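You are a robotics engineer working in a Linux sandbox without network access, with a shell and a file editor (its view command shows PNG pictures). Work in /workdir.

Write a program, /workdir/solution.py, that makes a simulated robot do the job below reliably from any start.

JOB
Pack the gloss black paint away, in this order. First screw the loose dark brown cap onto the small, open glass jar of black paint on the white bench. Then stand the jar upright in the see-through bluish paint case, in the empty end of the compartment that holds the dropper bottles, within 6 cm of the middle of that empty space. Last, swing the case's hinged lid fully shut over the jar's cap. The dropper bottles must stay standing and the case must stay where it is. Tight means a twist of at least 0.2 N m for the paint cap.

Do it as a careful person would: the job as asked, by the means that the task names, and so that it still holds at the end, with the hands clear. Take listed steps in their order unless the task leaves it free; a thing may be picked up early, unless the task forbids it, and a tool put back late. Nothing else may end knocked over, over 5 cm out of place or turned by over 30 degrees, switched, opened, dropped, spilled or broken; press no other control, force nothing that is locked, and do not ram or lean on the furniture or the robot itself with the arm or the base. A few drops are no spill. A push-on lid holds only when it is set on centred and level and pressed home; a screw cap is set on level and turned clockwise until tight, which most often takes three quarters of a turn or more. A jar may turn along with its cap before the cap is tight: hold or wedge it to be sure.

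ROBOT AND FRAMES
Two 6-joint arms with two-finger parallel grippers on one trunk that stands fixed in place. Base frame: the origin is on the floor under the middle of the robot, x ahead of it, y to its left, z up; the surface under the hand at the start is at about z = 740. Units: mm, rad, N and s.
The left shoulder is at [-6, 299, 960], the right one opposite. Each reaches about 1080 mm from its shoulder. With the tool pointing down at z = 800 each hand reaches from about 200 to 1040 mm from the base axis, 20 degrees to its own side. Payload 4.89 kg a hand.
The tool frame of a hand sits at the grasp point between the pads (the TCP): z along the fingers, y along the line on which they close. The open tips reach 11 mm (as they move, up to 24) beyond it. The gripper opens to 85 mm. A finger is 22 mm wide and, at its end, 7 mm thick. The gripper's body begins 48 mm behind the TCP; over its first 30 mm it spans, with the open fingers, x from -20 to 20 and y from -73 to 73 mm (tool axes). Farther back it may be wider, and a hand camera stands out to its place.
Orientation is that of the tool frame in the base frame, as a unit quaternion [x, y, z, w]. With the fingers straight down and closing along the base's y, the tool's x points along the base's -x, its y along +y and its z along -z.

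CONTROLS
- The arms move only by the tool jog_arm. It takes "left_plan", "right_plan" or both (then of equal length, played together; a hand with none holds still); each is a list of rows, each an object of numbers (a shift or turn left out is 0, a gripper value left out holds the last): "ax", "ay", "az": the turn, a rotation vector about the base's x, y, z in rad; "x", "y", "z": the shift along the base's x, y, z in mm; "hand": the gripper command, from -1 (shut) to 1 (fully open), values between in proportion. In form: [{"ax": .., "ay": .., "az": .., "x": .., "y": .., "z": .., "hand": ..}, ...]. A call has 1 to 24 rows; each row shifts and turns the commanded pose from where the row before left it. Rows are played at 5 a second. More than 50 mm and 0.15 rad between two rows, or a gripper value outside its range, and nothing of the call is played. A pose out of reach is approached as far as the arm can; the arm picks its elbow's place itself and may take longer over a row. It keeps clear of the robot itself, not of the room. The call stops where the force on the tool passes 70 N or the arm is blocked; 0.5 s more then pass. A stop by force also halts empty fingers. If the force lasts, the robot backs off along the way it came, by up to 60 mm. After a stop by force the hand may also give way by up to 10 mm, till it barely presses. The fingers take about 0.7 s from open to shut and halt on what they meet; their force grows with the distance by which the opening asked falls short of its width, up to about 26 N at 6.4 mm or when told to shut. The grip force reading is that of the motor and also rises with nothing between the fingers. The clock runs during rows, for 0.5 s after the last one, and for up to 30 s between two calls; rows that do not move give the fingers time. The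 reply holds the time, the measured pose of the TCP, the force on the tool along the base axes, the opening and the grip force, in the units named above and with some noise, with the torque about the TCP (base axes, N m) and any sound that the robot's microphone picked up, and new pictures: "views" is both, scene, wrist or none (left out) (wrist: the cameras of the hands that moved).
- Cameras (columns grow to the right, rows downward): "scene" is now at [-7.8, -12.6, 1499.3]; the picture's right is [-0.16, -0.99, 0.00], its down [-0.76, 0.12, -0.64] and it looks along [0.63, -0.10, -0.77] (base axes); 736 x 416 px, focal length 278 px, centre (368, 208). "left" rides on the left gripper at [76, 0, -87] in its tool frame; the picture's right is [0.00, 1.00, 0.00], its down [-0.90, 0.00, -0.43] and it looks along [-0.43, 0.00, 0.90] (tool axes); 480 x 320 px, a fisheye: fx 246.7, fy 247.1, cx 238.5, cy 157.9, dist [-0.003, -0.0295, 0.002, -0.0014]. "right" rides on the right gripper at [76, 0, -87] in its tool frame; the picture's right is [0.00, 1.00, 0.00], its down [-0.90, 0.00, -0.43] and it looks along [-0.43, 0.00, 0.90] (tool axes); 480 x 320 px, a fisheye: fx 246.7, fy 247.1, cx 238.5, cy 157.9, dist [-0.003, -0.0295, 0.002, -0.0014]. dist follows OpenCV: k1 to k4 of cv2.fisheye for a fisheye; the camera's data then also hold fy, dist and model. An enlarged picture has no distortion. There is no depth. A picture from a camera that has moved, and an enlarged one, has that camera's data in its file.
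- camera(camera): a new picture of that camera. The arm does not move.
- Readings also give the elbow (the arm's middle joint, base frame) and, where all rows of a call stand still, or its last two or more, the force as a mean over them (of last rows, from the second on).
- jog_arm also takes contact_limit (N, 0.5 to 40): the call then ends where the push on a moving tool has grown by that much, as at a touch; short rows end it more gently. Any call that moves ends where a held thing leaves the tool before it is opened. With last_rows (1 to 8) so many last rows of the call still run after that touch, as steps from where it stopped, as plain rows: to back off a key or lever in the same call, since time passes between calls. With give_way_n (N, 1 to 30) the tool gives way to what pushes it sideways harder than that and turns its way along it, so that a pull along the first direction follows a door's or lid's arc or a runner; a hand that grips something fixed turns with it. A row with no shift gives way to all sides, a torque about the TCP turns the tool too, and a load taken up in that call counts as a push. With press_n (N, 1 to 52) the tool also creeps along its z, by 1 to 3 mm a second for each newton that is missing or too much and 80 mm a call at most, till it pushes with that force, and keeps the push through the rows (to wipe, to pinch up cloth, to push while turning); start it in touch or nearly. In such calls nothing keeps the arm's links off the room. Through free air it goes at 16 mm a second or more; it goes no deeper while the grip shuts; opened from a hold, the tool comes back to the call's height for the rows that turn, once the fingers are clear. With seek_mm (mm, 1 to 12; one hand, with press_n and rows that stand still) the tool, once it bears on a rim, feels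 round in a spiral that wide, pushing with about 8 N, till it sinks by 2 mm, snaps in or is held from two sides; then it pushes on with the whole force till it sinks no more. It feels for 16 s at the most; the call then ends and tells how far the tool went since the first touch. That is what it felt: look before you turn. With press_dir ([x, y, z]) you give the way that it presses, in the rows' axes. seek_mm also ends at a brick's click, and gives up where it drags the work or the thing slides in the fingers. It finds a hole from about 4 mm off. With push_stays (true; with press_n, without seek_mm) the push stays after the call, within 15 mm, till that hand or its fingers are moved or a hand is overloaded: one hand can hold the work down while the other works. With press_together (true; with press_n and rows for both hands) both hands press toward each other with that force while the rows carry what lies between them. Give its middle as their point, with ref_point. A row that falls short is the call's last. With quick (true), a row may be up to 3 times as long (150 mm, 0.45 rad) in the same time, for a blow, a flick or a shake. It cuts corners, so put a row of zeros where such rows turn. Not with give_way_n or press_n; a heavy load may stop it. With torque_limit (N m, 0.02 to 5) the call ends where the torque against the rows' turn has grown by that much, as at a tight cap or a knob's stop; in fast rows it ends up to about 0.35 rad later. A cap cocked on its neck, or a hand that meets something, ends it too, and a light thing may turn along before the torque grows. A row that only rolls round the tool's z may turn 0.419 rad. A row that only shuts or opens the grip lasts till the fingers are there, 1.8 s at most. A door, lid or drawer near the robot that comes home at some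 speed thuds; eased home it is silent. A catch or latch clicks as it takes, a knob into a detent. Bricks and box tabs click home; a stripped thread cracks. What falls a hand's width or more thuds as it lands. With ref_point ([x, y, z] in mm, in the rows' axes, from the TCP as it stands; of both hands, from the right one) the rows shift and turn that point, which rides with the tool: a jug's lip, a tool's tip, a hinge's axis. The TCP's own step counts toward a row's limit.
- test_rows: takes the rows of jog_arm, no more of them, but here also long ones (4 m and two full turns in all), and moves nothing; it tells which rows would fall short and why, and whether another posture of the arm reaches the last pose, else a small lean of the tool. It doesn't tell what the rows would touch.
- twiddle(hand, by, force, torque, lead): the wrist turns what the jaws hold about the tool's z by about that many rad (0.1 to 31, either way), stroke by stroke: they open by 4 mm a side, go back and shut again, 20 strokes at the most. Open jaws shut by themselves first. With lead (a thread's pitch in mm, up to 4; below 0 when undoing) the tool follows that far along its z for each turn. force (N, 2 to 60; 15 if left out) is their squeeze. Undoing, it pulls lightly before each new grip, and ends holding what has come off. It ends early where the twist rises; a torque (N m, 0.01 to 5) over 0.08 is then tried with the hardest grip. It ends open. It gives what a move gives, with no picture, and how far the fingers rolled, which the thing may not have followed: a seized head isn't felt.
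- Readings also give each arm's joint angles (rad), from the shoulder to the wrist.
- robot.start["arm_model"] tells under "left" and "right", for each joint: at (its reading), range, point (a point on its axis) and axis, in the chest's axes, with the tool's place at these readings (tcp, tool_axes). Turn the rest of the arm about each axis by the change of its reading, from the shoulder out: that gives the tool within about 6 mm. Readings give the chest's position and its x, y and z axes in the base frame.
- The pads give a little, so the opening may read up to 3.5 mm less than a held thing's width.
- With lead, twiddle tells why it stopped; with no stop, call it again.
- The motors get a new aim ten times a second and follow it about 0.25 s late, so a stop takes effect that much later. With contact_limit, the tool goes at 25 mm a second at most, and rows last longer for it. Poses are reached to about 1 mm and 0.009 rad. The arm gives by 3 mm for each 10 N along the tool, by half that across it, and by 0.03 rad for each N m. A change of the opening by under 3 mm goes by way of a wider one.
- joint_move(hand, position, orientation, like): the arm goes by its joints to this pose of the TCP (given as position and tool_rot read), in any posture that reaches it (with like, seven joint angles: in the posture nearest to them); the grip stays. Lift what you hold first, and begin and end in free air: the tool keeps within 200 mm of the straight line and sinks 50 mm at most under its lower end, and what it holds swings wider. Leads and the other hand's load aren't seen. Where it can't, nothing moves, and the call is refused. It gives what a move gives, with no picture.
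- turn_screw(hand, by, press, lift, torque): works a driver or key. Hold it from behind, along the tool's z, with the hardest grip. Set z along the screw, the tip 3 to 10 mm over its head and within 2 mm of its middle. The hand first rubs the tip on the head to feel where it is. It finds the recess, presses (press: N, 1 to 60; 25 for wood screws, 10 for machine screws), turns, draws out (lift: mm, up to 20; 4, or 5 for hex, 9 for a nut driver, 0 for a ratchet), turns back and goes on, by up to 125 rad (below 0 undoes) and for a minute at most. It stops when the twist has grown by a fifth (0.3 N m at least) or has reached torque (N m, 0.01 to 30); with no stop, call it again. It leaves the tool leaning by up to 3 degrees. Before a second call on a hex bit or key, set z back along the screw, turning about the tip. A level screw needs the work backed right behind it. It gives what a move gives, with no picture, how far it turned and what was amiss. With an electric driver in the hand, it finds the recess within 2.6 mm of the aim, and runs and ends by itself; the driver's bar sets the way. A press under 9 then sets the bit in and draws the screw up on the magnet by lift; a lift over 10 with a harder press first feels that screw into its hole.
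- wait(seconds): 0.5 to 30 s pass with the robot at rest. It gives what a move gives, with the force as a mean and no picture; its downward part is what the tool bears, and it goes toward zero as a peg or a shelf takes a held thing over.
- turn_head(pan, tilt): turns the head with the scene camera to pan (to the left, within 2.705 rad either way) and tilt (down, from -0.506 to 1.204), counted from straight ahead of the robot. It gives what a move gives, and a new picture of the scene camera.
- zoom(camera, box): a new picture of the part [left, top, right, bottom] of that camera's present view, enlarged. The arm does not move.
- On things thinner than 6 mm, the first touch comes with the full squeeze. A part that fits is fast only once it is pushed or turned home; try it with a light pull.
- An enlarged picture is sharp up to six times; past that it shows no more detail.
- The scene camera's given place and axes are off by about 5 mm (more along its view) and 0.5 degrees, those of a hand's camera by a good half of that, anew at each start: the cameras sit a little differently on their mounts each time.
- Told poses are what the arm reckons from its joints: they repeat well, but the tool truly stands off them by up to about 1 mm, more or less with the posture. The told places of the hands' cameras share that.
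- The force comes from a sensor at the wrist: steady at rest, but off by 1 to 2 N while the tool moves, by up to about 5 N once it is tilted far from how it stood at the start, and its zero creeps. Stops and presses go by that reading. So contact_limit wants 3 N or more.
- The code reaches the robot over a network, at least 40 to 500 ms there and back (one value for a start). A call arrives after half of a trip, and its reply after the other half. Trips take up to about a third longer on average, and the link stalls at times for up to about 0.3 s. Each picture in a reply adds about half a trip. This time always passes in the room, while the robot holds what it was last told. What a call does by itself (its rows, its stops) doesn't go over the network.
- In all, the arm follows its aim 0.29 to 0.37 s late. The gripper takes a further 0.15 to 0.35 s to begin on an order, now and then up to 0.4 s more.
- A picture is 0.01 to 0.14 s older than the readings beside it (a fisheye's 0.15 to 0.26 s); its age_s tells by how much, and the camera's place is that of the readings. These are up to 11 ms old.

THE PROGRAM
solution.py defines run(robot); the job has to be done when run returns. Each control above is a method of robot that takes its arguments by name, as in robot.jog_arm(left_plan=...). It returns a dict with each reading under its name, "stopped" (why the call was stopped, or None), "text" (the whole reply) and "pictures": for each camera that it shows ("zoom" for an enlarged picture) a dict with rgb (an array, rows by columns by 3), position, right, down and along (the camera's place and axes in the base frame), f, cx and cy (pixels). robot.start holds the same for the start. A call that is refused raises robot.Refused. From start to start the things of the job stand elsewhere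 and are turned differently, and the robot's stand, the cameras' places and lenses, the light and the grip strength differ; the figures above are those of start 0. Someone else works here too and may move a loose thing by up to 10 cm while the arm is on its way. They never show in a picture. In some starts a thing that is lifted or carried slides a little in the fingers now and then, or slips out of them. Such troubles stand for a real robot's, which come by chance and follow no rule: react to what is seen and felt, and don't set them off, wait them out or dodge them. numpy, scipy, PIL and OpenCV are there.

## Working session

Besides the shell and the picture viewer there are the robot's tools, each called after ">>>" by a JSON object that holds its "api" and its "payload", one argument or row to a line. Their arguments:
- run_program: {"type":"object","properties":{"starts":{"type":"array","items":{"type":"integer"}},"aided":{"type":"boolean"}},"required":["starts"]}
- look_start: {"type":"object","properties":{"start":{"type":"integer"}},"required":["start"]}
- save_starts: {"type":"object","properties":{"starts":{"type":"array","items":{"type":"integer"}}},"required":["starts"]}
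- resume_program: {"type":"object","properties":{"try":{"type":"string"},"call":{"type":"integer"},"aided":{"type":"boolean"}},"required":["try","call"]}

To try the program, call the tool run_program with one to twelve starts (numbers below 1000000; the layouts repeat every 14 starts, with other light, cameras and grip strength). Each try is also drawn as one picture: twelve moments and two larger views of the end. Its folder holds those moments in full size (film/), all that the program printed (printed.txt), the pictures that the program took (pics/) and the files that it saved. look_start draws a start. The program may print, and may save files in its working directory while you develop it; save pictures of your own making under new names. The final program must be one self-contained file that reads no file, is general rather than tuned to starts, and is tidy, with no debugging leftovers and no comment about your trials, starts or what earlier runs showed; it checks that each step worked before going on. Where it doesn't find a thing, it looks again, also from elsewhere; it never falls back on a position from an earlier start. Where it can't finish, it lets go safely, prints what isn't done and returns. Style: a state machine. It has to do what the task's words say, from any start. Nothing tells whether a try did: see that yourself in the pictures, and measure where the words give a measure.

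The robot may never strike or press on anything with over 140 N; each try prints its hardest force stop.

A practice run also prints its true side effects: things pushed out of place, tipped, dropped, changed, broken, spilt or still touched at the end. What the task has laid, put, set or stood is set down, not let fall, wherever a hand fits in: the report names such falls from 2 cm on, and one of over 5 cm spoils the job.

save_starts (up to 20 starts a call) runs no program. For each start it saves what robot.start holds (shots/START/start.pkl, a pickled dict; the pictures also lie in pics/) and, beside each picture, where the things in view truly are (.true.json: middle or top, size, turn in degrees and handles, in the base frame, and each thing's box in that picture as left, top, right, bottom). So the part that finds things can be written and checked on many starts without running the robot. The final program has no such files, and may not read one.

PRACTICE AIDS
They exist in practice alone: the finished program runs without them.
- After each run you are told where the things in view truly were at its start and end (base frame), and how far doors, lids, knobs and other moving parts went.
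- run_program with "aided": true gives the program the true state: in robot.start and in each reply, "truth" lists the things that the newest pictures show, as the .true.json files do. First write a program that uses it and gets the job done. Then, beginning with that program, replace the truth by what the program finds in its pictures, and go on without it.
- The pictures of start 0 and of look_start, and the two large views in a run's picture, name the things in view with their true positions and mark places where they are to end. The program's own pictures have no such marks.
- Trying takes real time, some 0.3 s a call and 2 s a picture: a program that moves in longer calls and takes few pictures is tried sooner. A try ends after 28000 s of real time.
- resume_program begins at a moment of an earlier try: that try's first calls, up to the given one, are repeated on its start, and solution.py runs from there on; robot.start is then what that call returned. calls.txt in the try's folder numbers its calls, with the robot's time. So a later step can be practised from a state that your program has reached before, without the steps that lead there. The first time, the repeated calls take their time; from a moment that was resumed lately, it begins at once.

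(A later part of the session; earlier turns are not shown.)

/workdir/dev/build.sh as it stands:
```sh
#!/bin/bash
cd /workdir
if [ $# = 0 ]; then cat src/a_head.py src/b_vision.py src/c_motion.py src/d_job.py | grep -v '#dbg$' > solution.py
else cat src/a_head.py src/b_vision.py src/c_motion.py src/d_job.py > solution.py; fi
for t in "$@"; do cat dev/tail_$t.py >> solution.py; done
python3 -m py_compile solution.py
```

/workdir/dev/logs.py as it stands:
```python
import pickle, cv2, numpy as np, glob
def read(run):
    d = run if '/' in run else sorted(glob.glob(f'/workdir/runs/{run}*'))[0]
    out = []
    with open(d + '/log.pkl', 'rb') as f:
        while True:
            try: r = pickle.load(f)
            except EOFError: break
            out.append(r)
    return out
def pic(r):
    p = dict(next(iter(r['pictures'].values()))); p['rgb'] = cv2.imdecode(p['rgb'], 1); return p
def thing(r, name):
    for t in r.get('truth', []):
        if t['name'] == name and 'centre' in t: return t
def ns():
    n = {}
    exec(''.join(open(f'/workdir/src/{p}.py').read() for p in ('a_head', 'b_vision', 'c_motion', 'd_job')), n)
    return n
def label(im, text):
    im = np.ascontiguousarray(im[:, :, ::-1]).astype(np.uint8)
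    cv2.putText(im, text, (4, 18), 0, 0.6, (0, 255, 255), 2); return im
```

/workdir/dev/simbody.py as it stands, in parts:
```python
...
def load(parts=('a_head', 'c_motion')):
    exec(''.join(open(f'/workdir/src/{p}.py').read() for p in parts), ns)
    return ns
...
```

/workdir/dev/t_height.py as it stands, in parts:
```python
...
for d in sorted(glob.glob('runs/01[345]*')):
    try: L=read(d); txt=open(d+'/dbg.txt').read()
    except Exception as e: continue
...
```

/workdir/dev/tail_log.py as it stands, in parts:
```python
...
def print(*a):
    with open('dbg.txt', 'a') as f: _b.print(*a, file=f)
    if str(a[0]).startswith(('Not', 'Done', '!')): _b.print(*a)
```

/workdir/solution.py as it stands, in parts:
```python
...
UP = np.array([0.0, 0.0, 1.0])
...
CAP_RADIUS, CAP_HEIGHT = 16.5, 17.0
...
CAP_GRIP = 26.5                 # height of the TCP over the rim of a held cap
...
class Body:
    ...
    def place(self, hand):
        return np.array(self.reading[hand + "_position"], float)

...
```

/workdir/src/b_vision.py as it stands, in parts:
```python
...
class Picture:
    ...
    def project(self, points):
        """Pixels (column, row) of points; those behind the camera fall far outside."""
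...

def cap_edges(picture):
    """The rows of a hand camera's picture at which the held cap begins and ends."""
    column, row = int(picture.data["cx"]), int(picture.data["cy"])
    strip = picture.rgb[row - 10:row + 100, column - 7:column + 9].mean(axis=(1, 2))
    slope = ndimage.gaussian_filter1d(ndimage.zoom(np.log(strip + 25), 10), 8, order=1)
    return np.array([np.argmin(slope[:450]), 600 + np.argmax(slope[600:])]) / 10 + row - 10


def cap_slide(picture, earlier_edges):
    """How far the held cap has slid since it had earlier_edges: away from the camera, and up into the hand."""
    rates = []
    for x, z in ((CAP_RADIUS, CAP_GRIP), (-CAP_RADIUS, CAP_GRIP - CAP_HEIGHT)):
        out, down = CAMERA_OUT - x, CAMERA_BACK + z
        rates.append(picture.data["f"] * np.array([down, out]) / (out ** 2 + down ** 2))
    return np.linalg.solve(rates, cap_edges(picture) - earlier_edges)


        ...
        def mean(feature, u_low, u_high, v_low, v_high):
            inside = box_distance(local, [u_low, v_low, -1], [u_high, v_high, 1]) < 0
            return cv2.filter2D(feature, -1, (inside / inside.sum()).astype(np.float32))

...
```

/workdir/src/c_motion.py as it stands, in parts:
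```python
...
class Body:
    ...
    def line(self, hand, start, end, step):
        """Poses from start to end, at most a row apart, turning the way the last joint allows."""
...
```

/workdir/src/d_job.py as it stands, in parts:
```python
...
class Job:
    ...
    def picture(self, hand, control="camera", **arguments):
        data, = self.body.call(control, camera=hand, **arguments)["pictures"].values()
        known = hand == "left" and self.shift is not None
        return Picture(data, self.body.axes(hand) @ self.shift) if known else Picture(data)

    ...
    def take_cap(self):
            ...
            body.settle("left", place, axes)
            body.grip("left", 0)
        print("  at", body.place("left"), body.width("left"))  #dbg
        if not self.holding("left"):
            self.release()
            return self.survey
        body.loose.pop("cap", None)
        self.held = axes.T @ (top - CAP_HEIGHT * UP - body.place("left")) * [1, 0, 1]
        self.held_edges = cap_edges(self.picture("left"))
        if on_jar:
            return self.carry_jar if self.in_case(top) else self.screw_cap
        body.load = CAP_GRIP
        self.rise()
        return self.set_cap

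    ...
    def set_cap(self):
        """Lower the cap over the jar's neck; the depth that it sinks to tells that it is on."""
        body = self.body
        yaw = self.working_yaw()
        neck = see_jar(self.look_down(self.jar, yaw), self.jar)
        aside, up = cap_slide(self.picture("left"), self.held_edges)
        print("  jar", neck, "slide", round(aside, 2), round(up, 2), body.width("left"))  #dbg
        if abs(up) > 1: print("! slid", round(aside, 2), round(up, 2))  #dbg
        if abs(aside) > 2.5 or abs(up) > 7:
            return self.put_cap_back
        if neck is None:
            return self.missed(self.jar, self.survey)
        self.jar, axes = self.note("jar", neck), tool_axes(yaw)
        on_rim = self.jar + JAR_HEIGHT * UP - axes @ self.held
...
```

```bash
cd /workdir && cat dev/track.py; python3 dev/track.py runs/022_start3015 2>&1 | head -70; ls runs/022_start3015 runs/022_start3015/pics
```

```text
import sys; sys.path.insert(0,'/workdir/dev')
from logs import *
for run in sys.argv[1:]:
    last={}; print('==',run)
    for r in read(run):
        for name in ('paint jar','paint cap'):
            t=thing(r,name)
            if t:
                key=(tuple(t['centre']),t.get('tilt'))
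                if last.get(name)!=key:
                    print('  ',r['n'],r['reading']['time'],'/'.join(r['chain'][1:3]),name[6:],t['centre'],'tilt',t.get('tilt'),'tcp',r['reading']['left_position'],r['reading']['left_width'])
                last[name]=key
== runs/022_start3015
   1 1.9 find_case/go jar [636.0, 98.0, 763.0] tilt 0 tcp [443.5, 167.8, 1241.7] 85.0
   7 17.8 survey/sightings cap [891.0, 184.0, 748.0] tilt 0 tcp [804.1, 171.7, 1019.9] 85.0
   21 35.7 take_cap cap [892.0, 184.0, 749.0] tilt 0 tcp [890.7, 183.3, 765.8] 32.5
   23 37.5 take_cap/rise cap [892.0, 184.0, 808.0] tilt 0 tcp [890.9, 183.1, 825.1] 32.5
   24 40.1 set_cap/look_down cap [656.0, 172.0, 808.0] tilt 0 tcp [655.2, 171.5, 825.5] 32.5
   25 40.1 set_cap/look_down cap [657.0, 172.0, 808.0] tilt 0 tcp [655.2, 171.5, 825.5] 32.5
   28 42.1 set_cap/go cap [637.0, 98.0, 807.0] tilt 0 tcp [635.6, 97.2, 824.8] 32.5
   29 43.6 set_cap cap [636.0, 99.0, 797.0] tilt 0 tcp [634.9, 98.7, 814.3] 32.5
   30 44.5 set_cap cap [636.0, 98.0, 795.0] tilt 0 tcp [634.8, 97.6, 812.5] 32.5
   31 45.5 set_cap cap [636.0, 99.0, 795.0] tilt 1 tcp [635.0, 98.4, 812.4] 32.5
   32 46.3 set_cap jar [636.0, 99.0, 763.0] tilt 0 tcp [635.6, 98.1, 812.4] 32.5
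   32 46.3 set_cap cap [637.0, 99.0, 795.0] tilt 0 tcp [635.6, 98.1, 812.4] 32.5
   33 47.2 set_cap cap [636.0, 98.0, 796.0] tilt 0 tcp [634.7, 97.6, 813.1] 32.5
   34 48.1 set_cap cap [636.0, 98.0, 795.0] tilt 0 tcp [634.6, 97.9, 812.3] 32.5
   35 50.3 set_cap jar [636.0, 98.0, 763.0] tilt 0 tcp [635.4, 97.7, 802.0] 32.5
   35 50.3 set_cap cap [636.0, 98.0, 785.0] tilt 0 tcp [635.4, 97.7, 802.0] 32.5
   36 67.6 set_cap jar [634.0, 100.0, 763.0] tilt 0 tcp [633.4, 99.2, 802.1] 32.5
   36 67.6 set_cap cap [634.0, 100.0, 784.0] tilt 1 tcp [633.4, 99.2, 802.1] 32.5
   37 68.9 put_cap_back/rise jar [634.0, 101.0, 782.0] tilt 0 tcp [633.3, 100.4, 821.0] 32.5
   37 68.9 put_cap_back/rise cap [634.0, 101.0, 803.0] tilt 0 tcp [633.3, 100.4, 821.0] 32.5
   38 71.3 put_cap_back/go jar [891.0, 185.0, 786.0] tilt 0 tcp [890.0, 184.1, 824.7] 32.5
   38 71.3 put_cap_back/go cap [891.0, 185.0, 808.0] tilt 0 tcp [890.0, 184.1, 824.7] 32.5
   39 73.5 put_cap_back/set_down jar [892.0, 185.0, 763.0] tilt 0 tcp [891.2, 183.8, 801.7] 32.5
   39 73.5 put_cap_back/set_down cap [892.0, 185.0, 784.0] tilt 0 tcp [891.2, 183.8, 801.7] 32.5
   55 93.8 screw_cap jar [893.0, 184.0, 763.0] tilt 0 tcp [892.6, 184.6, 799.5] 32.9
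   55 93.8 screw_cap cap [893.0, 184.0, 782.0] tilt 0 tcp [892.6, 184.6, 799.5] 32.9
   56 94.7 screw_cap cap [893.0, 184.0, 783.0] tilt 0 tcp [892.5, 184.7, 799.6] 32.9
   62 106.3 screw_cap jar [894.0, 184.0, 763.0] tilt 0 tcp [893.3, 184.2, 798.6] 32.9
   62 106.3 screw_cap cap [894.0, 184.0, 782.0] tilt 0 tcp [893.3, 184.2, 798.6] 32.9
   69 118.9 carry_jar/rise jar [893.0, 184.0, 772.0] tilt 0 tcp [892.1, 185.1, 807.4] 32.9
   69 118.9 carry_jar/rise cap [893.0, 185.0, 790.0] tilt 0 tcp [892.1, 185.1, 807.4] 32.9
   70 121.6 carry_jar/go jar [747.0, 47.0, 777.0] tilt 1 tcp [746.5, 47.2, 812.2] 32.9
   70 121.6 carry_jar/go cap [747.0, 47.0, 795.0] tilt 1 tcp [746.5, 47.2, 812.2] 32.9
   71 124.4 carry_jar/rise jar [747.0, 47.0, 898.0] tilt 1 tcp [746.5, 47.3, 933.6] 32.9
   71 124.4 carry_jar/rise cap [747.0, 47.0, 917.0] tilt 1 tcp [746.5, 47.3, 933.6] 32.9
   72 126.5 carry_jar/go jar [643.0, -55.0, 898.0] tilt 0 tcp [642.8, -54.6, 933.6] 32.9
   72 126.5 carry_jar/go cap [643.0, -55.0, 917.0] tilt 0 tcp [642.8, -54.6, 933.6] 32.9
   73 128.4 tighten jar [644.0, -55.0, 898.0] tilt 0 tcp [643.0, -54.3, 933.6] 32.9
   73 128.4 tighten cap [644.0, -55.0, 917.0] tilt 0 tcp [643.0, -54.3, 933.6] 32.9
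   75 131.0 tighten cap [643.0, -55.0, 917.0] tilt 0 tcp [643.0, -54.2, 933.5] 32.9
   76 132.7 tighten jar [643.0, -55.0, 898.0] tilt 1 tcp [642.9, -54.4, 933.4] 32.9
   76 132.7 tighten cap [643.0, -55.0, 917.0] tilt 1 tcp [642.9, -54.4, 933.4] 32.9
   77 134.4 tighten jar [644.0, -55.0, 898.0] tilt 1 tcp [643.0, -54.2, 933.4] 32.9
   78 136.1 tighten cap [644.0, -55.0, 916.0] tilt 1 tcp [643.0, -54.2, 933.3] 32.9
   82 142.9 tighten cap [643.0, -55.0, 916.0] tilt 1 tcp [643.0, -54.5, 933.2] 32.9
   83 144.2 tighten jar [643.0, -55.0, 899.0] tilt 0 tcp [642.9, -54.9, 933.8] 32.9
   83 144.2 tighten cap [643.0, -56.0, 917.0] tilt 0 tcp [642.9, -54.9, 933.8] 32.9
   84 145.7 tighten jar [643.0, -56.0, 899.0] tilt 0 tcp [642.8, -55.0, 933.8] 32.9
   85 147.6 stand_jar jar [655.0, -66.0, 899.0] tilt 0 tcp [654.0, -65.4, 934.1] 32.9
   85 147.6 stand_jar cap [655.0, -66.0, 917.0] tilt 0 tcp [654.0, -65.4, 934.1] 32.9
   86 153.1 stand_jar/set_down jar [655.0, -66.0, 783.0] tilt 0 tcp [653.9, -65.4, 818.1] 32.9
   86 153.1 stand_jar/set_down cap [655.0, -66.0, 801.0] tilt 0 tcp [653.9, -65.4, 818.1] 32.9
   87 154.0 stand_jar/set_down jar [655.0, -66.0, 781.0] tilt 0 tcp [654.0, -65.5, 816.0] 32.9
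   87 154.0 stand_jar/set_down cap [655.0, -66.0, 799.0] tilt 0 tcp [654.0, -65.5, 816.0] 32.9
   88 156.2 stand_jar/set_down jar [655.0, -66.0, 767.0] tilt 0 tcp [654.1, -65.8, 802.7] 32.9
   88 156.2 stand_jar/set_down cap [655.0, -66.0, 786.0] tilt 0 tcp [654.1, -65.8, 802.7] 32.9
runs/022_start3015:
calls.txt
dbg.txt
film
film.png
log.pkl
pics
printed.txt
solution.py

runs/022_start3015/pics:
000_left.json
000_left.png
000_right.json
000_right.png
000_scene.json
000_scene.png
002_scene.json
002_scene.png
005_left.json
005_left.png
010_left.json
010_left.png
012_left.json
012_left.png
013_zoom.json
013_zoom.png
016_left.json
016_left.png
017_zoom.json
017_zoom.png
019_left.json
019_left.png
020_zoom.json
020_zoom.png
027_left.json
027_left.png
030_left.json
030_left.png
031_zoom.json
031_zoom.png
032_left.json
032_left.png
052_left.json
052_left.png
053_zoom.json
053_zoom.png
065_left.json
065_left.png
080_right.json
080_right.png
114_left.json
114_left.png
115_zoom.json
115_zoom.png
```

```bash
cd /workdir && python3 - <<'E'
import sys, json, numpy as np
from PIL import Image, ImageDraw
sys.path.insert(0,'/workdir')
import importlib.util
src=open('src/a_head.py').read()+open('src/b_vision.py').read()
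g={}; exec(src,g)
ims=[]
for n in ('027','032'):
    im=Image.open(f'runs/022_start3015/pics/{n}_left.png').convert('RGB')
    d=json.load(open(f'runs/022_start3015/pics/{n}_left.json'))
    d['rgb']=np.array(im)
    print({k:v for k,v in d.items() if k!='rgb'})
    try:
        p=g['Picture'](d); e=g['cap_edges'](p); print(e)
    except Exception as ex: print(ex); e=[]
    c=im.crop((170,130,310,270)).resize((700,700),Image.BICUBIC)
    dr=ImageDraw.Draw(c)
    for r in e: dr.line([(300,(r+0.5-130)*5),(400,(r+0.5-130)*5)],fill=(0,255,0))
    ims.append(c)
o=Image.new('RGB',(1400,700)); o.paste(ims[0],(0,0)); o.paste(ims[1],(700,0)); o.save('/tmp/edges.png')
E
```

```text
{'position': [871.0, 110.1, 853.2], 'right': [-0.964, 0.2661, -0.0026], 'down': [0.2399, 0.8733, 0.424], 'along': [0.1151, 0.4081, -0.9057], 'f': 246.7, 'cx': 238.5, 'cy': 157.9, 'fy': 247.1, 'dist': [-0.003, -0.0295, 0.002, -0.0014], 'model': 'fisheye', 'age_s': 0.172}
[173.3 235.1]
{'position': [635.3, 97.5, 912.3], 'right': [-0.9638, 0.2667, -0.0005], 'down': [0.2403, 0.8691, 0.4325], 'along': [0.1158, 0.4167, -0.9016], 'f': 246.7, 'cx': 238.5, 'cy': 157.9, 'fy': 247.1, 'dist': [-0.003, -0.0295, 0.002, -0.0014], 'model': 'fisheye', 'age_s': 0.169}
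[173.8 237.3]
```

View /tmp/edges.png

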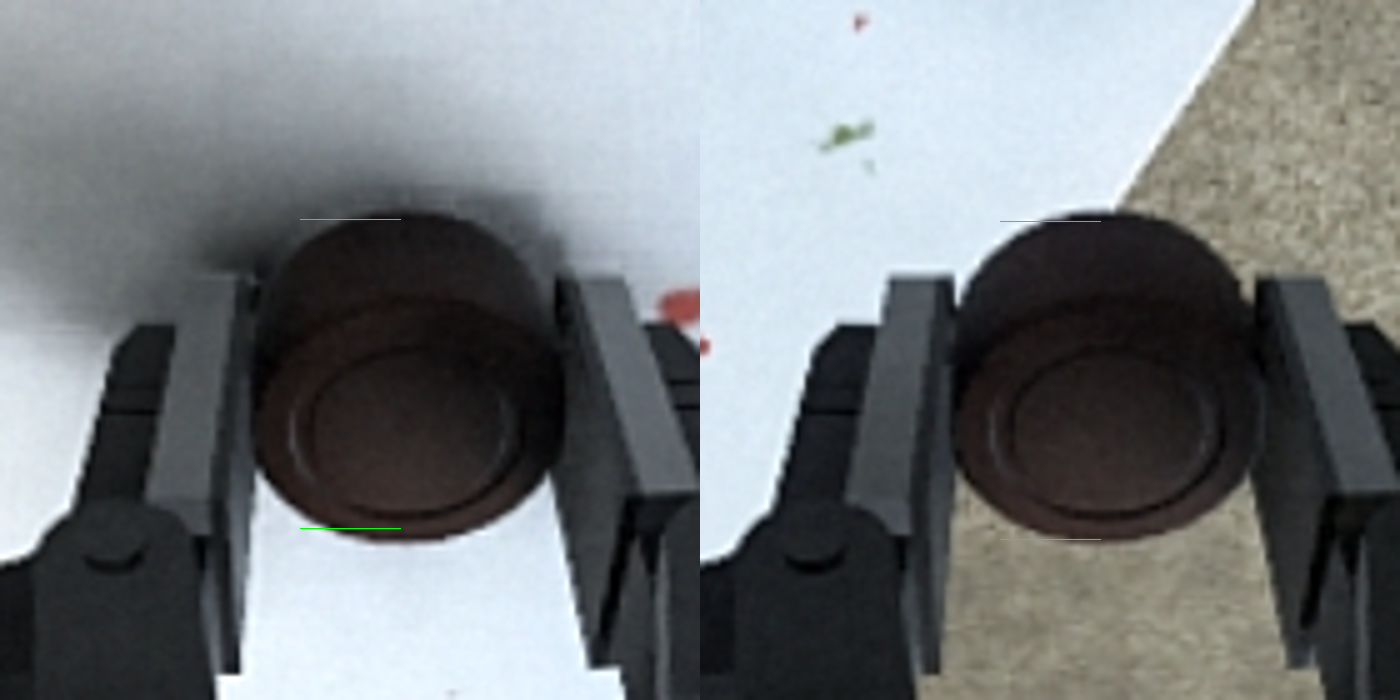

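```bash
cd /workdir && cat dev/logs.py; cat dev/tail_log.py; python3 - <<'E'
import sys; sys.path.insert(0,'/workdir/dev')
from logs import *
for r in read('runs/022_start3015'):
    if r['n'] in (21,22,23,26,27): print({k:(v if k not in('reading','truth','pictures') else type(v)) for k,v in r.items()})
E
```

```text
import pickle, cv2, numpy as np, glob
def read(run):
    d = run if '/' in run else sorted(glob.glob(f'/workdir/runs/{run}*'))[0]
    out = []
    with open(d + '/log.pkl', 'rb') as f:
        while True:
            try: r = pickle.load(f)
            except EOFError: break
            out.append(r)
    return out
def pic(r):
    p = dict(next(iter(r['pictures'].values()))); p['rgb'] = cv2.imdecode(p['rgb'], 1); return p
def thing(r, name):
    for t in r.get('truth', []):
        if t['name'] == name and 'centre' in t: return t
def ns():
    n = {}
    exec(''.join(open(f'/workdir/src/{p}.py').read() for p in ('a_head', 'b_vision', 'c_motion', 'd_job')), n)
    return n
def label(im, text):
    im = np.ascontiguousarray(im[:, :, ::-1]).astype(np.uint8)
    cv2.putText(im, text, (4, 18), 0, 0.6, (0, 255, 255), 2); return im


# ======== dev log
import pickle as _pickle, sys as _sys
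_call, _init = Body.call, Body.__init__
def _note(self, reply):
    for t in reply.get('truth', []):
        self.seen[(t['name'], 'centre' if 'centre' in t else 'top')] = t
def _new_init(self, robot):
    _init(self, robot); self.seen = {}; self.count = 0; _note(self, robot.start)
def _new_call(self, control, **arguments):
    reply = _call(self, control, **arguments)
    self.count += 1; _note(self, reply)
    frame, chain = _sys._getframe(1), []
    while frame:
        if isinstance(frame.f_locals.get('self'), Job): chain.append(frame.f_code.co_name)
        frame = frame.f_back
    rec = {k: v for k, v in reply.items() if k not in ('pictures',)}
    rec.update(n=self.count, control=control, arguments=arguments, chain=chain[::-1], reading={k: v for k, v in self.reading.items() if k not in ('pictures', 'truth', 'text', 'arm_model')})
    if reply.get('pictures'):
        rec['pictures'] = {c: dict(p, rgb=cv2.imencode('.png', p['rgb'])[1]) for c, p in reply['pictures'].items()}
    with open('log.pkl', 'ab') as f: _pickle.dump(rec, f)
    return reply
Body.call, Body.__init__ = _new_call, _new_init
import builtins as _b
def print(*a):
    with open('dbg.txt', 'a') as f: _b.print(*a, file=f)
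    if str(a[0]).startswith(('Not', 'Done', '!')): _b.print(*a)
{'stopped': None, 'text': "time: 35.7\nleft_position: [890.7, 183.3, 765.8]\nleft_tool_rot: [-0.606, 0.796, -0.002, -0.001]\nleft_contact_force: [0.2, 0.0, 0.2]\nleft_mean force: [0.23, -0.14, 0.01]\nleft_ft_torque: [0.0, 0.02, -0.01]\nleft_width: 32.5\nleft_grip_force: 34.9\nleft_joint angles: [0.12, 1.129, 0.0, 0.789, 1.92, 1.566, 1.422]\nleft_elbow: [441.0, 367.2, 1141.0]\nright_position: [330.3, -329.5, 1200.5]\nright_tool_rot: [-0.001, 1.0, 0.0, 0.0]\nright_contact_force: [0.6, 0.2, -0.1]\nright_mean force: [0.6, 0.16, 0.02]\nright_ft_torque: [-0.03, 0.1, 0.01]\nright_width: 85.0\nright_grip_force: 0.0\nright_joint angles: [-0.166, -0.548, 0.0, 1.808, 1.258, 1.571, -0.168]\nright_elbow: [-157.0, -376.9, 1323.0]\nleft joints allow a turn about the tool's z of: [4.363, -1.571]\nchest position: [-0.1, -0.0, 960.2]\nchest axes: [[1.0, 0.0, 0.0], [0.0, 1.0, 0.0], [0.0, 0.0, 1.0]]\nhead pan, tilt: [-0.291, 0.799]", 'time': 35.7, 'left_position': [890.7, 183.3, 765.8], 'left_tool_rot': [-0.606, 0.796, -0.002, -0.001], 'left_contact_force': [0.2, 0.0, 0.2], 'left_mean force': [0.23, -0.14, 0.01], 'left_ft_torque': [0.0, 0.02, -0.01], 'left_width': 32.5, 'left_grip_force': 34.9, 'left_joint angles': [0.12, 1.129, 0.0, 0.789, 1.92, 1.566, 1.422], 'left_elbow': [441.0, 367.2, 1141.0], 'right_position': [330.3, -329.5, 1200.5], 'right_tool_rot': [-0.001, 1.0, 0.0, 0.0], 'right_contact_force': [0.6, 0.2, -0.1], 'right_mean force': [0.6, 0.16, 0.02], 'right_ft_torque': [-0.03, 0.1, 0.01], 'right_width': 85.0, 'right_grip_force': 0.0, 'right_joint angles': [-0.166, -0.548, 0.0, 1.808, 1.258, 1.571, -0.168], 'right_elbow': [-157.0, -376.9, 1323.0], "left joints allow a turn about the tool's z of": [4.363, -1.571], 'chest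 position': [-0.1, -0.0, 960.2], 'chest axes': [[1.0, 0.0, 0.0], [0.0, 1.0, 0.0], [0.0, 0.0, 1.0]], 'head pan, tilt': [-0.291, 0.799], 'truth': <class 'list'>, 'n': 21, 'control': 'jog_arm', 'arguments': {'left_plan': [{'hand': -1.0}]}, 'chain': ['run', 'take_cap'], 'reading': <class 'dict'>}
{'stopped': None, 'text': 'taken', 'taken': '', 'truth': <class 'list'>, 'n': 22, 'control': 'camera', 'arguments': {'camera': 'left'}, 'chain': ['run', 'take_cap', 'picture'], 'reading': <class 'dict'>, 'pictures': <class 'dict'>}
{'stopped': None, 'text': "time: 37.5\nleft_position: [890.9, 183.1, 825.1]\nleft_tool_rot: [-0.606, 0.796, -0.002, -0.001]\nleft_contact_force: [0.3, 0.1, -0.5]\nleft_ft_torque: [0.0, 0.02, -0.01]\nleft_width: 32.5\nleft_grip_force: 35.2\nleft_joint angles: [0.12, 1.072, 0.0, 0.747, 1.82, 1.564, 1.422]\nleft_elbow: [430.2, 367.8, 1162.9]\nright_position: [330.4, -329.5, 1200.4]\nright_tool_rot: [-0.001, 1.0, 0.0, 0.0]\nright_contact_force: [0.4, 0.5, 0.1]\nright_ft_torque: [-0.07, 0.06, -0.01]\nright_width: 85.0\nright_grip_force: 0.0\nright_joint angles: [-0.166, -0.548, 0.0, 1.808, 1.26, 1.571, -0.168]\nright_elbow: [-157.0, -376.9, 1323.0]\nleft joints allow a turn about the tool's z of: [4.363, -1.571]\nchest position: [-0.1, -0.0, 960.2]\nchest axes: [[1.0, 0.0, 0.0], [0.0, 1.0, 0.0], [0.0, 0.0, 1.0]]\nhead pan, tilt: [-0.291, 0.799]", 'time': 37.5, 'left_position': [890.9, 183.1, 825.1], 'left_tool_rot': [-0.606, 0.796, -0.002, -0.001], 'left_contact_force': [0.3, 0.1, -0.5], 'left_ft_torque': [0.0, 0.02, -0.01], 'left_width': 32.5, 'left_grip_force': 35.2, 'left_joint angles': [0.12, 1.072, 0.0, 0.747, 1.82, 1.564, 1.422], 'left_elbow': [430.2, 367.8, 1162.9], 'right_position': [330.4, -329.5, 1200.4], 'right_tool_rot': [-0.001, 1.0, 0.0, 0.0], 'right_contact_force':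 [0.4, 0.5, 0.1], 'right_ft_torque': [-0.07, 0.06, -0.01], 'right_width': 85.0, 'right_grip_force': 0.0, 'right_joint angles': [-0.166, -0.548, 0.0, 1.808, 1.26, 1.571, -0.168], 'right_elbow': [-157.0, -376.9, 1323.0], "left joints allow a turn about the tool's z of": [4.363, -1.571], 'chest position': [-0.1, -0.0, 960.2], 'chest axes': [[1.0, 0.0, 0.0], [0.0, 1.0, 0.0], [0.0, 0.0, 1.0]], 'head pan, tilt': [-0.291, 0.799], 'truth': <class 'list'>, 'n': 23, 'control': 'jog_arm', 'arguments': {'left_plan': [{'x': 0.0, 'y': 0.0, 'z': 7.399999999999977, 'ax': 0.0, 'ay': 0.0, 'az': 0.0}, {'x': 0.0, 'y': 0.0, 'z': 14.800000000000068, 'ax': 0.0, 'ay': 0.0, 'az': 0.0}, {'x': 0.0, 'y': 0.0, 'z': 14.799999999999955, 'ax': 0.0, 'ay': 0.0, 'az': 0.0}, {'x': 0.0, 'y': 0.0, 'z': 14.800000000000068, 'ax': 0.0, 'ay': 0.0, 'az': 0.0}, {'x': 0.0, 'y': 0.0, 'z': 7.399999999999977, 'ax': 0.0, 'ay': 0.0, 'az': 0.0}]}, 'chain': ['run', 'take_cap', 'rise'], 'reading': <class 'dict'>}
{'stopped': None, 'text': '3.11 times; it has an f, cx and cy of its own', '3.11 times; it has an f, cx and cy of its own': '', 'truth': <class 'list'>, 'n': 26, 'control': 'zoom', 'arguments': {'camera': 'left', 'box': [191, 0, 311, 120]}, 'chain': ['run', 'set_cap', 'look_down', 'picture'], 'reading': <class 'dict'>, 'pictures': <class 'dict'>}
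{'stopped': None, 'text': 'taken', 'taken': '', 'truth': <class 'list'>, 'n': 27, 'control': 'camera', 'arguments': {'camera': 'left'}, 'chain': ['run', 'set_cap', 'picture'], 'reading': <class 'dict'>, 'pictures': <class 'dict'>}
```

```bash
cd /workdir && cat > /tmp/ev.py <<'E'
import sys,re; sys.path.insert(0,'/workdir/dev')
from logs import *
N=ns()
from scipy import ndimage
from scipy.spatial.transform import Rotation
def edges(picture, middle, mode):
    column,row=picture.project(middle)
    if mode==0: column=picture.data['cx']
    column=int(round(column)) if mode else int(column); row=int(picture.data['cy'])
    strip = picture.rgb[row - 10:row + 100, column - 7:column + 8+(mode==0)].mean(axis=(1, 2))
    if mode==2:
        strip = picture.rgb[row - 10:row + 100, column - 5:column + 6].mean(axis=(1, 2))
    slope = ndimage.gaussian_filter1d(ndimage.zoom(np.log(strip + 25), 10), 8, order=1)
    return np.array([np.argmin(slope[:450]), 600 + np.argmax(slope[600:])]) / 10 + row - 10
rows=[]
for d in sorted(glob.glob('/workdir/runs/01[5-9]*')+glob.glob('/workdir/runs/02*')):
    try: L=read(d); txt=open(d+'/dbg.txt').read()
    except Exception as e: continue
    m=re.findall(r'shift \[([^\]]*)\]',txt)
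    if not m: continue
    shift=np.array(m[-1].split(),float)
    ref=None
    for r in L:
        if r['control']=='camera' and r['chain'][1:] in (['take_cap','picture'],['set_cap','picture']):
            ax=Rotation.from_quat(r['reading']['left_tool_rot']).as_matrix(); pl=np.array(r['reading']['left_position'])
            P=N['Picture'](pic(r),ax@shift); mid=pl+ax@[0,0,18]
            t=thing(r,'paint cap'); rel=ax.T@(np.array(t['centre'])-pl)
            es=[edges(P,mid,k) for k in range(3)]
            if r['chain'][1]=='take_cap': ref=es,rel
            elif ref:
                rates=[]
                for x,z in ((16.5,26.5),(-16.5,9.5)):
                    out,down=76-x,87+z
                    rates.append(P.data['f']*np.array([down,out])/(out**2+down**2))
                s=[np.linalg.solve(rates,e-e0) for e,e0 in zip(es,ref[0])]
                rows.append((d[-16:],shift[1],-(rel-ref[1])[[0,2]],s))
for d,sh,t,s in rows:
    if abs(t[1])>1.2 or max(abs(x[1]) for x in s)>0.9: print(d,sh,t.round(1),[x.round(1).tolist() for x in s])
calm=[r for r in rows if abs(r[2][1])<=1.2]
print(len(rows),len(calm))
for k in range(3):
    a=np.array([r[3][k] for r in calm]); print(k,a.mean(0).round(2),a.std(0).round(2),np.abs(a).max(0).round(2))
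E
python3 /tmp/ev.py
```

```text
ns/022_start3012 -2.7 [ 0.1 -1.2] [[0.5, -0.6], [0.2, -0.3], [0.3, -0.5]]
ns/022_start3015 -7.2 [-0.2 -0.7] [[-1.3, 3.1], [-0.1, 0.1], [0.0, 0.0]]
12 11
0 [ 0.22 -0.09] [0.55 1.06] [1.35 3.13]
1 [ 0.32 -0.38] [0.22 0.25] [0.61 0.71]
2 [ 0.3  -0.35] [0.18 0.23] [0.61 0.71]
```

```bash
cd /workdir && ls -d runs/0{16,17,18,19,20,21}* | head -60; python3 - <<'E'
import sys; sys.path.insert(0,'/workdir/dev')
from logs import *
for d in ('017','020'):
    d=sorted(glob.glob(f'/workdir/runs/{d}*'))[0]
    try:
        for r in read(d):
            if r['control'] in('camera','zoom'): print(d[-14:],r['n'],r['control'],r['chain'])
    except Exception as e: print(d,e)
E
```

```text
runs/016_start0
runs/016_start1
runs/016_start10
runs/016_start3
runs/016_start4
runs/016_start6
runs/016_start7
runs/016_start8
runs/016_start9
runs/017_start2001
runs/017_start2002
runs/017_start2003
runs/017_start2004
runs/017_start2005
runs/017_start2006
runs/017_start2007
runs/017_start2008
runs/017_start2009
runs/017_start2010
runs/017_start2011
runs/017_start2012
runs/018_start2008
runs/019_start0
runs/019_start10
runs/019_start11
runs/019_start3
runs/019_start4
runs/019_start6
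runs/019_start7
runs/019_start8
runs/019_start9
runs/020_start1
runs/020_start10
runs/020_start1009
runs/020_start1011
runs/020_start11
runs/020_start13
runs/020_start2
runs/020_start2009
runs/020_start202
runs/020_start5
runs/021_start5
/017_start2001 4 camera ['run', 'measure_case', 'left_picture']
/017_start2001 8 camera ['run', 'survey', 'sightings', 'left_picture']
/017_start2001 10 camera ['run', 'calibrate', 'look_down', 'left_picture']
/017_start2001 11 zoom ['run', 'calibrate', 'look_down', 'left_picture']
/017_start2001 13 camera ['run', 'calibrate', 'look_down', 'left_picture']
/017_start2001 14 zoom ['run', 'calibrate', 'look_down', 'left_picture']
/017_start2001 16 camera ['run', 'take_cap', 'look_down', 'left_picture']
/017_start2001 17 zoom ['run', 'take_cap', 'look_down', 'left_picture']
/017_start2001 22 camera ['run', 'take_cap', 'left_picture']
/017_start2001 25 camera ['run', 'set_cap', 'look_down', 'left_picture']
/017_start2001 26 zoom ['run', 'set_cap', 'look_down', 'left_picture']
/017_start2001 27 camera ['run', 'set_cap', 'left_picture']
/017_start2001 32 camera ['run', 'set_cap', 'left_picture']
/017_start2001 89 camera ['run', 'stand_jar', 'look_down', 'left_picture']
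/017_start2001 90 zoom ['run', 'stand_jar', 'look_down', 'left_picture']
uns/020_start1 4 camera ['run', 'measure_case', 'left_picture']
uns/020_start1 8 camera ['run', 'survey', 'sightings', 'left_picture']
uns/020_start1 10 camera ['run', 'calibrate', 'look_down', 'left_picture']
uns/020_start1 11 zoom ['run', 'calibrate', 'look_down', 'left_picture']
uns/020_start1 14 camera ['run', 'calibrate', 'look_down', 'left_picture']
uns/020_start1 15 zoom ['run', 'calibrate', 'look_down', 'left_picture']
uns/020_start1 17 camera ['run', 'take_cap', 'look_down', 'left_picture']
uns/020_start1 18 zoom ['run', 'take_cap', 'look_down', 'left_picture']
uns/020_start1 24 camera ['run', 'take_cap', 'left_picture']
uns/020_start1 27 camera ['run', 'set_cap', 'look_down', 'left_picture']
uns/020_start1 28 zoom ['run', 'set_cap', 'look_down', 'left_picture']
uns/020_start1 29 camera ['run', 'set_cap', 'left_picture']
uns/020_start1 70 camera ['run', 'stand_jar', 'look_down', 'left_picture']
uns/020_start1 71 zoom ['run', 'stand_jar', 'look_down', 'left_picture']
```

```bash
cd /workdir && sed -i "s/r\['chain'\]\[1:\] in (\['take_cap','picture'\],\['set_cap','picture'\])/len(r['chain'])==3 and r['chain'][1] in ('take_cap','set_cap')/" /tmp/ev.py && sed -i "s#'/workdir/runs/01\[5-9\]\*'#'/workdir/runs/01[2-9]*'#" /tmp/ev.py && python3 /tmp/ev.py
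```

```text
/runs/015_start1 -0.42 [ 0.8 -0.6] [[-26.7, 27.8], [-26.5, 27.5], [-26.7, 27.7]]
/runs/015_start1 -0.42 [0.  4.3] [[-15.4, 20.5], [-15.3, 20.3], [-15.2, 20.2]]
/runs/015_start1 -0.42 [-0.9 -7.7] [[-11.6, 39.1], [-11.6, 39.1], [-11.4, 38.7]]
/runs/015_start1 -0.42 [-0.6  0.2] [[-69.7, 108.8], [-69.9, 109.0], [-70.1, 109.2]]
ns/015_start1001 2.02 [0.5 0.2] [[33.8, -35.2], [34.4, -35.9], [-10.4, 10.8]]
runs/015_start12 2.03 [-0.6 -0.2] [[0.8, -0.8], [0.5, -0.6], [-20.9, 21.7]]
runs/015_start13 2.35 [-0.3 -0.4] [[1.0, -1.1], [1.1, -1.0], [1.1, -1.0]]
runs/015_start13 2.35 [ 0.1 -0.7] [[-21.9, 22.8], [-22.1, 23.1], [-21.1, 22.0]]
/runs/015_start2 -0.58 [-0.2  4.8] [[0.5, 4.7], [0.6, 4.5], [0.7, 4.3]]
/runs/015_start2 -0.58 [ 1.2 -0.9] [[-26.1, 27.3], [-26.1, 27.3], [-25.9, 27.0]]
/runs/015_start5 2.53 [-0.3 -0.4] [[-23.0, 24.0], [26.1, -27.3], [-23.0, 24.0]]
/runs/016_start0 -1.79 [-0.4 -0.1] [[-27.2, 28.4], [-27.0, 28.1], [-27.2, 28.3]]
runs/016_start10 -0.34 [-0.3  1.2] [[0.6, 0.4], [1.0, -0.1], [0.8, 0.2]]
runs/016_start10 -0.34 [-0.6  0.8] [[1.8, -0.9], [2.0, -1.2], [1.9, -1.0]]
/runs/016_start3 -3.92 [-0.3 -0.3] [[-26.3, 27.4], [-25.8, 26.9], [-25.6, 26.7]]
/runs/016_start4 -2.8 [-0.1 -0.9] [[-28.7, 30.0], [-28.3, 29.6], [-28.3, 29.6]]
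/runs/016_start6 -0.71 [-0.1  0.1] [[-29.5, 30.8], [-29.5, 30.8], [-29.6, 30.9]]
/runs/016_start7 0.91 [-0.5  0.3] [[1.2, -1.2], [1.4, -1.5], [1.4, -1.5]]
/runs/016_start8 -0.42 [ 0.4 -1. ] [[-29.6, 30.9], [-29.7, 30.9], [-29.8, 31.0]]
/runs/016_start9 1.54 [-0.4 -0.2] [[1.4, -1.5], [0.9, -0.9], [0.6, -0.7]]
ns/017_start2001 -0.56 [-0.5 -0.3] [[-26.5, 27.7], [-26.5, 27.7], [-26.7, 27.8]]
ns/017_start2002 1.62 [ 0.3 -0.7] [[-25.3, 26.3], [-25.4, 26.4], [-25.5, 26.6]]
ns/017_start2003 1.29 [0.1 0. ] [[-26.9, 27.9], [-27.0, 28.0], [-26.9, 27.9]]
ns/017_start2004 -0.81 [-0.1 -0.1] [[-28.0, 29.1], [-27.9, 29.0], [-27.6, 28.7]]
ns/017_start2005 -1.47 [ 0.4 -0.8] [[-4.9, 5.1], [-10.7, 11.0], [-10.7, 11.2]]
ns/017_start2006 1.53 [-0.6 -0. ] [[-25.9, 27.0], [-26.0, 26.9], [-26.2, 27.2]]
ns/017_start2008 -1.88 [ 0.1 -0.3] [[1.0, -1.1], [0.9, -0.9], [1.0, -1.1]]
ns/017_start2009 1.59 [-0.7  1.1] [[-26.0, 29.3], [-25.9, 29.3], [-25.8, 29.2]]
ns/017_start2009 1.59 [-0.3 -0.9] [[-24.4, 25.3], [-24.2, 25.0], [-23.9, 24.8]]
ns/017_start2010 1.13 [ 0.1 -0.6] [[-26.7, 27.8], [-27.1, 28.2], [-27.1, 28.2]]
ns/017_start2012 -0.29 [-0.7 -0.4] [[-24.6, 25.6], [-24.8, 25.8], [-24.6, 25.6]]
/runs/019_start0 -1.87 [-0.5 -0.9] [[-28.5, 29.7], [-28.5, 29.7], [-28.6, 29.8]]
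runs/019_start10 -0.28 [-0.   2.5] [[0.2, 2.5], [0.2, 2.5], [-0.1, 2.8]]
runs/019_start10 -0.28 [0.2 0.6] [[0.4, 1.2], [0.4, 1.2], [0.3, 1.3]]
runs/019_start10 -0.28 [0.5 3. ] [[0.5, 3.1], [0.5, 3.1], [0.6, 2.9]]
runs/019_start10 -0.28 [-0.  -0.4] [[1.2, -1.2], [1.2, -1.2], [1.0, -1.1]]
runs/019_start11 2.28 [0.4 3. ] [[0.4, 2.5], [0.4, 2.5], [0.4, 2.5]]
runs/019_start11 2.28 [-0.6  2.3] [[0.4, 2.2], [0.3, 2.4], [0.3, 2.4]]
runs/019_start11 2.28 [1.2 0.2] [[-24.4, 25.3], [-26.2, 27.2], [-26.4, 27.5]]
/runs/019_start6 -0.76 [-0.  -0.3] [[-27.0, 28.1], [-27.1, 28.2], [-27.1, 28.2]]
/runs/019_start7 0.97 [-0.5 -0.8] [[1.1, -1.3], [1.4, -1.5], [1.5, -1.7]]
/runs/019_start8 -0.38 [-0.7 -0.1] [[-26.7, 27.8], [-26.7, 27.8], [-26.2, 27.2]]
/runs/019_start8 -0.38 [-0.2 -0.1] [[-27.4, 28.5], [-27.4, 28.5], [-27.4, 28.5]]
/runs/019_start9 1.27 [ 0.4 -0.5] [[1.3, -1.4], [1.4, -1.5], [0.9, -1.0]]
runs/020_start13 2.51 [-0.   0.2] [[0.8, -0.8], [0.9, -0.9], [0.9, -0.9]]
ns/022_start3012 -2.7 [ 0.1 -1.2] [[0.5, -0.6], [0.2, -0.3], [0.3, -0.5]]
ns/022_start3015 -7.2 [-0.2 -0.7] [[-1.3, 3.1], [-0.1, 0.1], [0.0, 0.0]]
114 105
0 [-5.88  6.5 ] [13.29 15.83] [ 69.72 108.84]
1 [-5.47  6.06] [13.59 16.12] [ 69.85 108.97]
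2 [-6.57  7.2 ] [12.8  15.38] [ 70.11 109.24]
```

```bash
cd /workdir && python3 - <<'E'
s=open('/tmp/ev.py').read()
s=s.replace("    for r in L:\n","    for i,r in enumerate(L):\n").replace("elif ref:","elif ref and L[i-1]['control']=='zoom':")
open('/tmp/ev.py','w').write(s)
E
python3 /tmp/ev.py
```

```text
/runs/015_start1 -0.42 [0.  4.3] [[-15.4, 20.5], [-15.3, 20.3], [-15.2, 20.2]]
/runs/015_start1 -0.42 [-0.9 -7.7] [[-11.6, 39.1], [-11.6, 39.1], [-11.4, 38.7]]
/runs/015_start1 -0.42 [-0.6  0.2] [[-69.7, 108.8], [-69.9, 109.0], [-70.1, 109.2]]
runs/015_start13 2.35 [-0.3 -0.4] [[1.0, -1.1], [1.1, -1.0], [1.1, -1.0]]
/runs/015_start2 -0.58 [-0.2  4.8] [[0.5, 4.7], [0.6, 4.5], [0.7, 4.3]]
runs/016_start10 -0.34 [-0.3  1.2] [[0.6, 0.4], [1.0, -0.1], [0.8, 0.2]]
runs/019_start10 -0.28 [-0.   2.5] [[0.2, 2.5], [0.2, 2.5], [-0.1, 2.8]]
runs/019_start10 -0.28 [0.2 0.6] [[0.4, 1.2], [0.4, 1.2], [0.3, 1.3]]
runs/019_start10 -0.28 [0.5 3. ] [[0.5, 3.1], [0.5, 3.1], [0.6, 2.9]]
runs/019_start11 2.28 [0.4 3. ] [[0.4, 2.5], [0.4, 2.5], [0.4, 2.5]]
runs/019_start11 2.28 [-0.6  2.3] [[0.4, 2.2], [0.3, 2.4], [0.3, 2.4]]
runs/020_start13 2.51 [-0.   0.2] [[0.8, -0.8], [0.9, -0.9], [0.9, -0.9]]
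ns/022_start3012 -2.7 [ 0.1 -1.2] [[0.5, -0.6], [0.2, -0.3], [0.3, -0.5]]
ns/022_start3015 -7.2 [-0.2 -0.7] [[-1.3, 3.1], [-0.1, 0.1], [0.0, 0.0]]
76 67
0 [-0.74  1.33] [ 8.5  13.24] [ 69.72 108.84]
1 [-0.75  1.3 ] [ 8.51 13.26] [ 69.85 108.97]
2 [-0.75  1.3 ] [ 8.54 13.29] [ 70.11 109.24]
```

```bash
cd /workdir && python3 - <<'E'
p='src/b_vision.py'; s=open(p).read()
s=s.replace('''def cap_edges(picture):
    """The rows of a hand camera's picture at which the held cap begins and ends."""
    column, row = int(picture.data["cx"]), int(picture.data["cy"])
    strip = picture.rgb[row - 10:row + 100, column - 7:column + 9].mean(axis=(1, 2))
''','''def cap_edges(picture, tcp):
    """The rows of a hand camera's picture at which the cap that hangs under tcp begins and ends."""
    column = round(picture.project(tcp - (CAP_GRIP - CAP_HEIGHT / 2) * UP)[0])
    row = int(picture.data["cy"])
    strip = picture.rgb[row - 10:row + 100, column - 7:column + 8].mean(axis=(1, 2))
''')
s=s.replace("def cap_slide(picture, earlier_edges):","def cap_slide(picture, tcp, earlier_edges):").replace("cap_edges(picture) - earlier_edges","cap_edges(picture, tcp) - earlier_edges")
open(p,'w').write(s)
p='src/d_job.py'; s=open(p).read()
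s=s.replace('cap_edges(self.picture("left"))','cap_edges(self.picture("left"), body.place("left"))')
s=s.replace('cap_slide(self.picture("left"), self.held_edges)','cap_slide(self.picture("left"), body.place("left"), self.held_edges)')
open(p,'w').write(s)
E
python3 -c "import numpy as np; print(np.__version__, type(round(np.float64(2.6))))"; dev/build.sh log && grep -n "cap_edges\|cap_slide" solution.py; cat dev/scan.py
```

```text
2.3.5 <class 'int'>
246:def cap_edges(picture, tcp):
255:def cap_slide(picture, tcp, earlier_edges):
261:    return np.linalg.solve(rates, cap_edges(picture, tcp) - earlier_edges)
839:        self.held_edges = cap_edges(self.picture("left"), body.place("left"))
868:        aside, up = cap_slide(self.picture("left"), body.place("left"), self.held_edges)
import sys,os; sys.path.insert(0,'/workdir/dev')
from logs import *
for run in sorted(os.listdir('/workdir/runs')):
    if run[:3]<sys.argv[1] or not os.path.exists(f'/workdir/runs/{run}/log.pkl'): continue
    last={}; rel={}; notes=[]
    for r in read(run):
        tcp=np.array(r['reading']['left_position']); held=28<r['reading']['left_width']<36
        for name in ('paint jar','paint cap'):
            t=thing(r,name)
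            if not t: continue
            c=np.array(t['centre']); near=np.linalg.norm((c-tcp)[:2])<12 and held
            if name in last and not near and not last[name][1] and np.linalg.norm(c-last[name][0])>5: notes.append(f"moved {name} n{r['n']} {r['chain'][1]} {c-last[name][0]}")
            if name=='paint cap':
                if near:
                    d=c-tcp
                    if name in rel and np.linalg.norm(d-rel[name])>2.9: notes.append(f"slid n{r['n']} {r['chain'][1]} {(d-rel[name]).round()} tilt {t.get('tilt')}")
                    if name not in rel or np.linalg.norm(d-rel[name])>2.9: rel[name]=d
                else: rel.pop(name,None)
            if (t.get('tilt') or 0)>4 and not (name in last and last[name][2]>4): notes.append(f"tilt {name} n{r['n']} {r['chain'][1]} {t['tilt']}")
            last[name]=(c,near,t.get('tilt') or 0)
    if notes: print(run,notes[:5])
```

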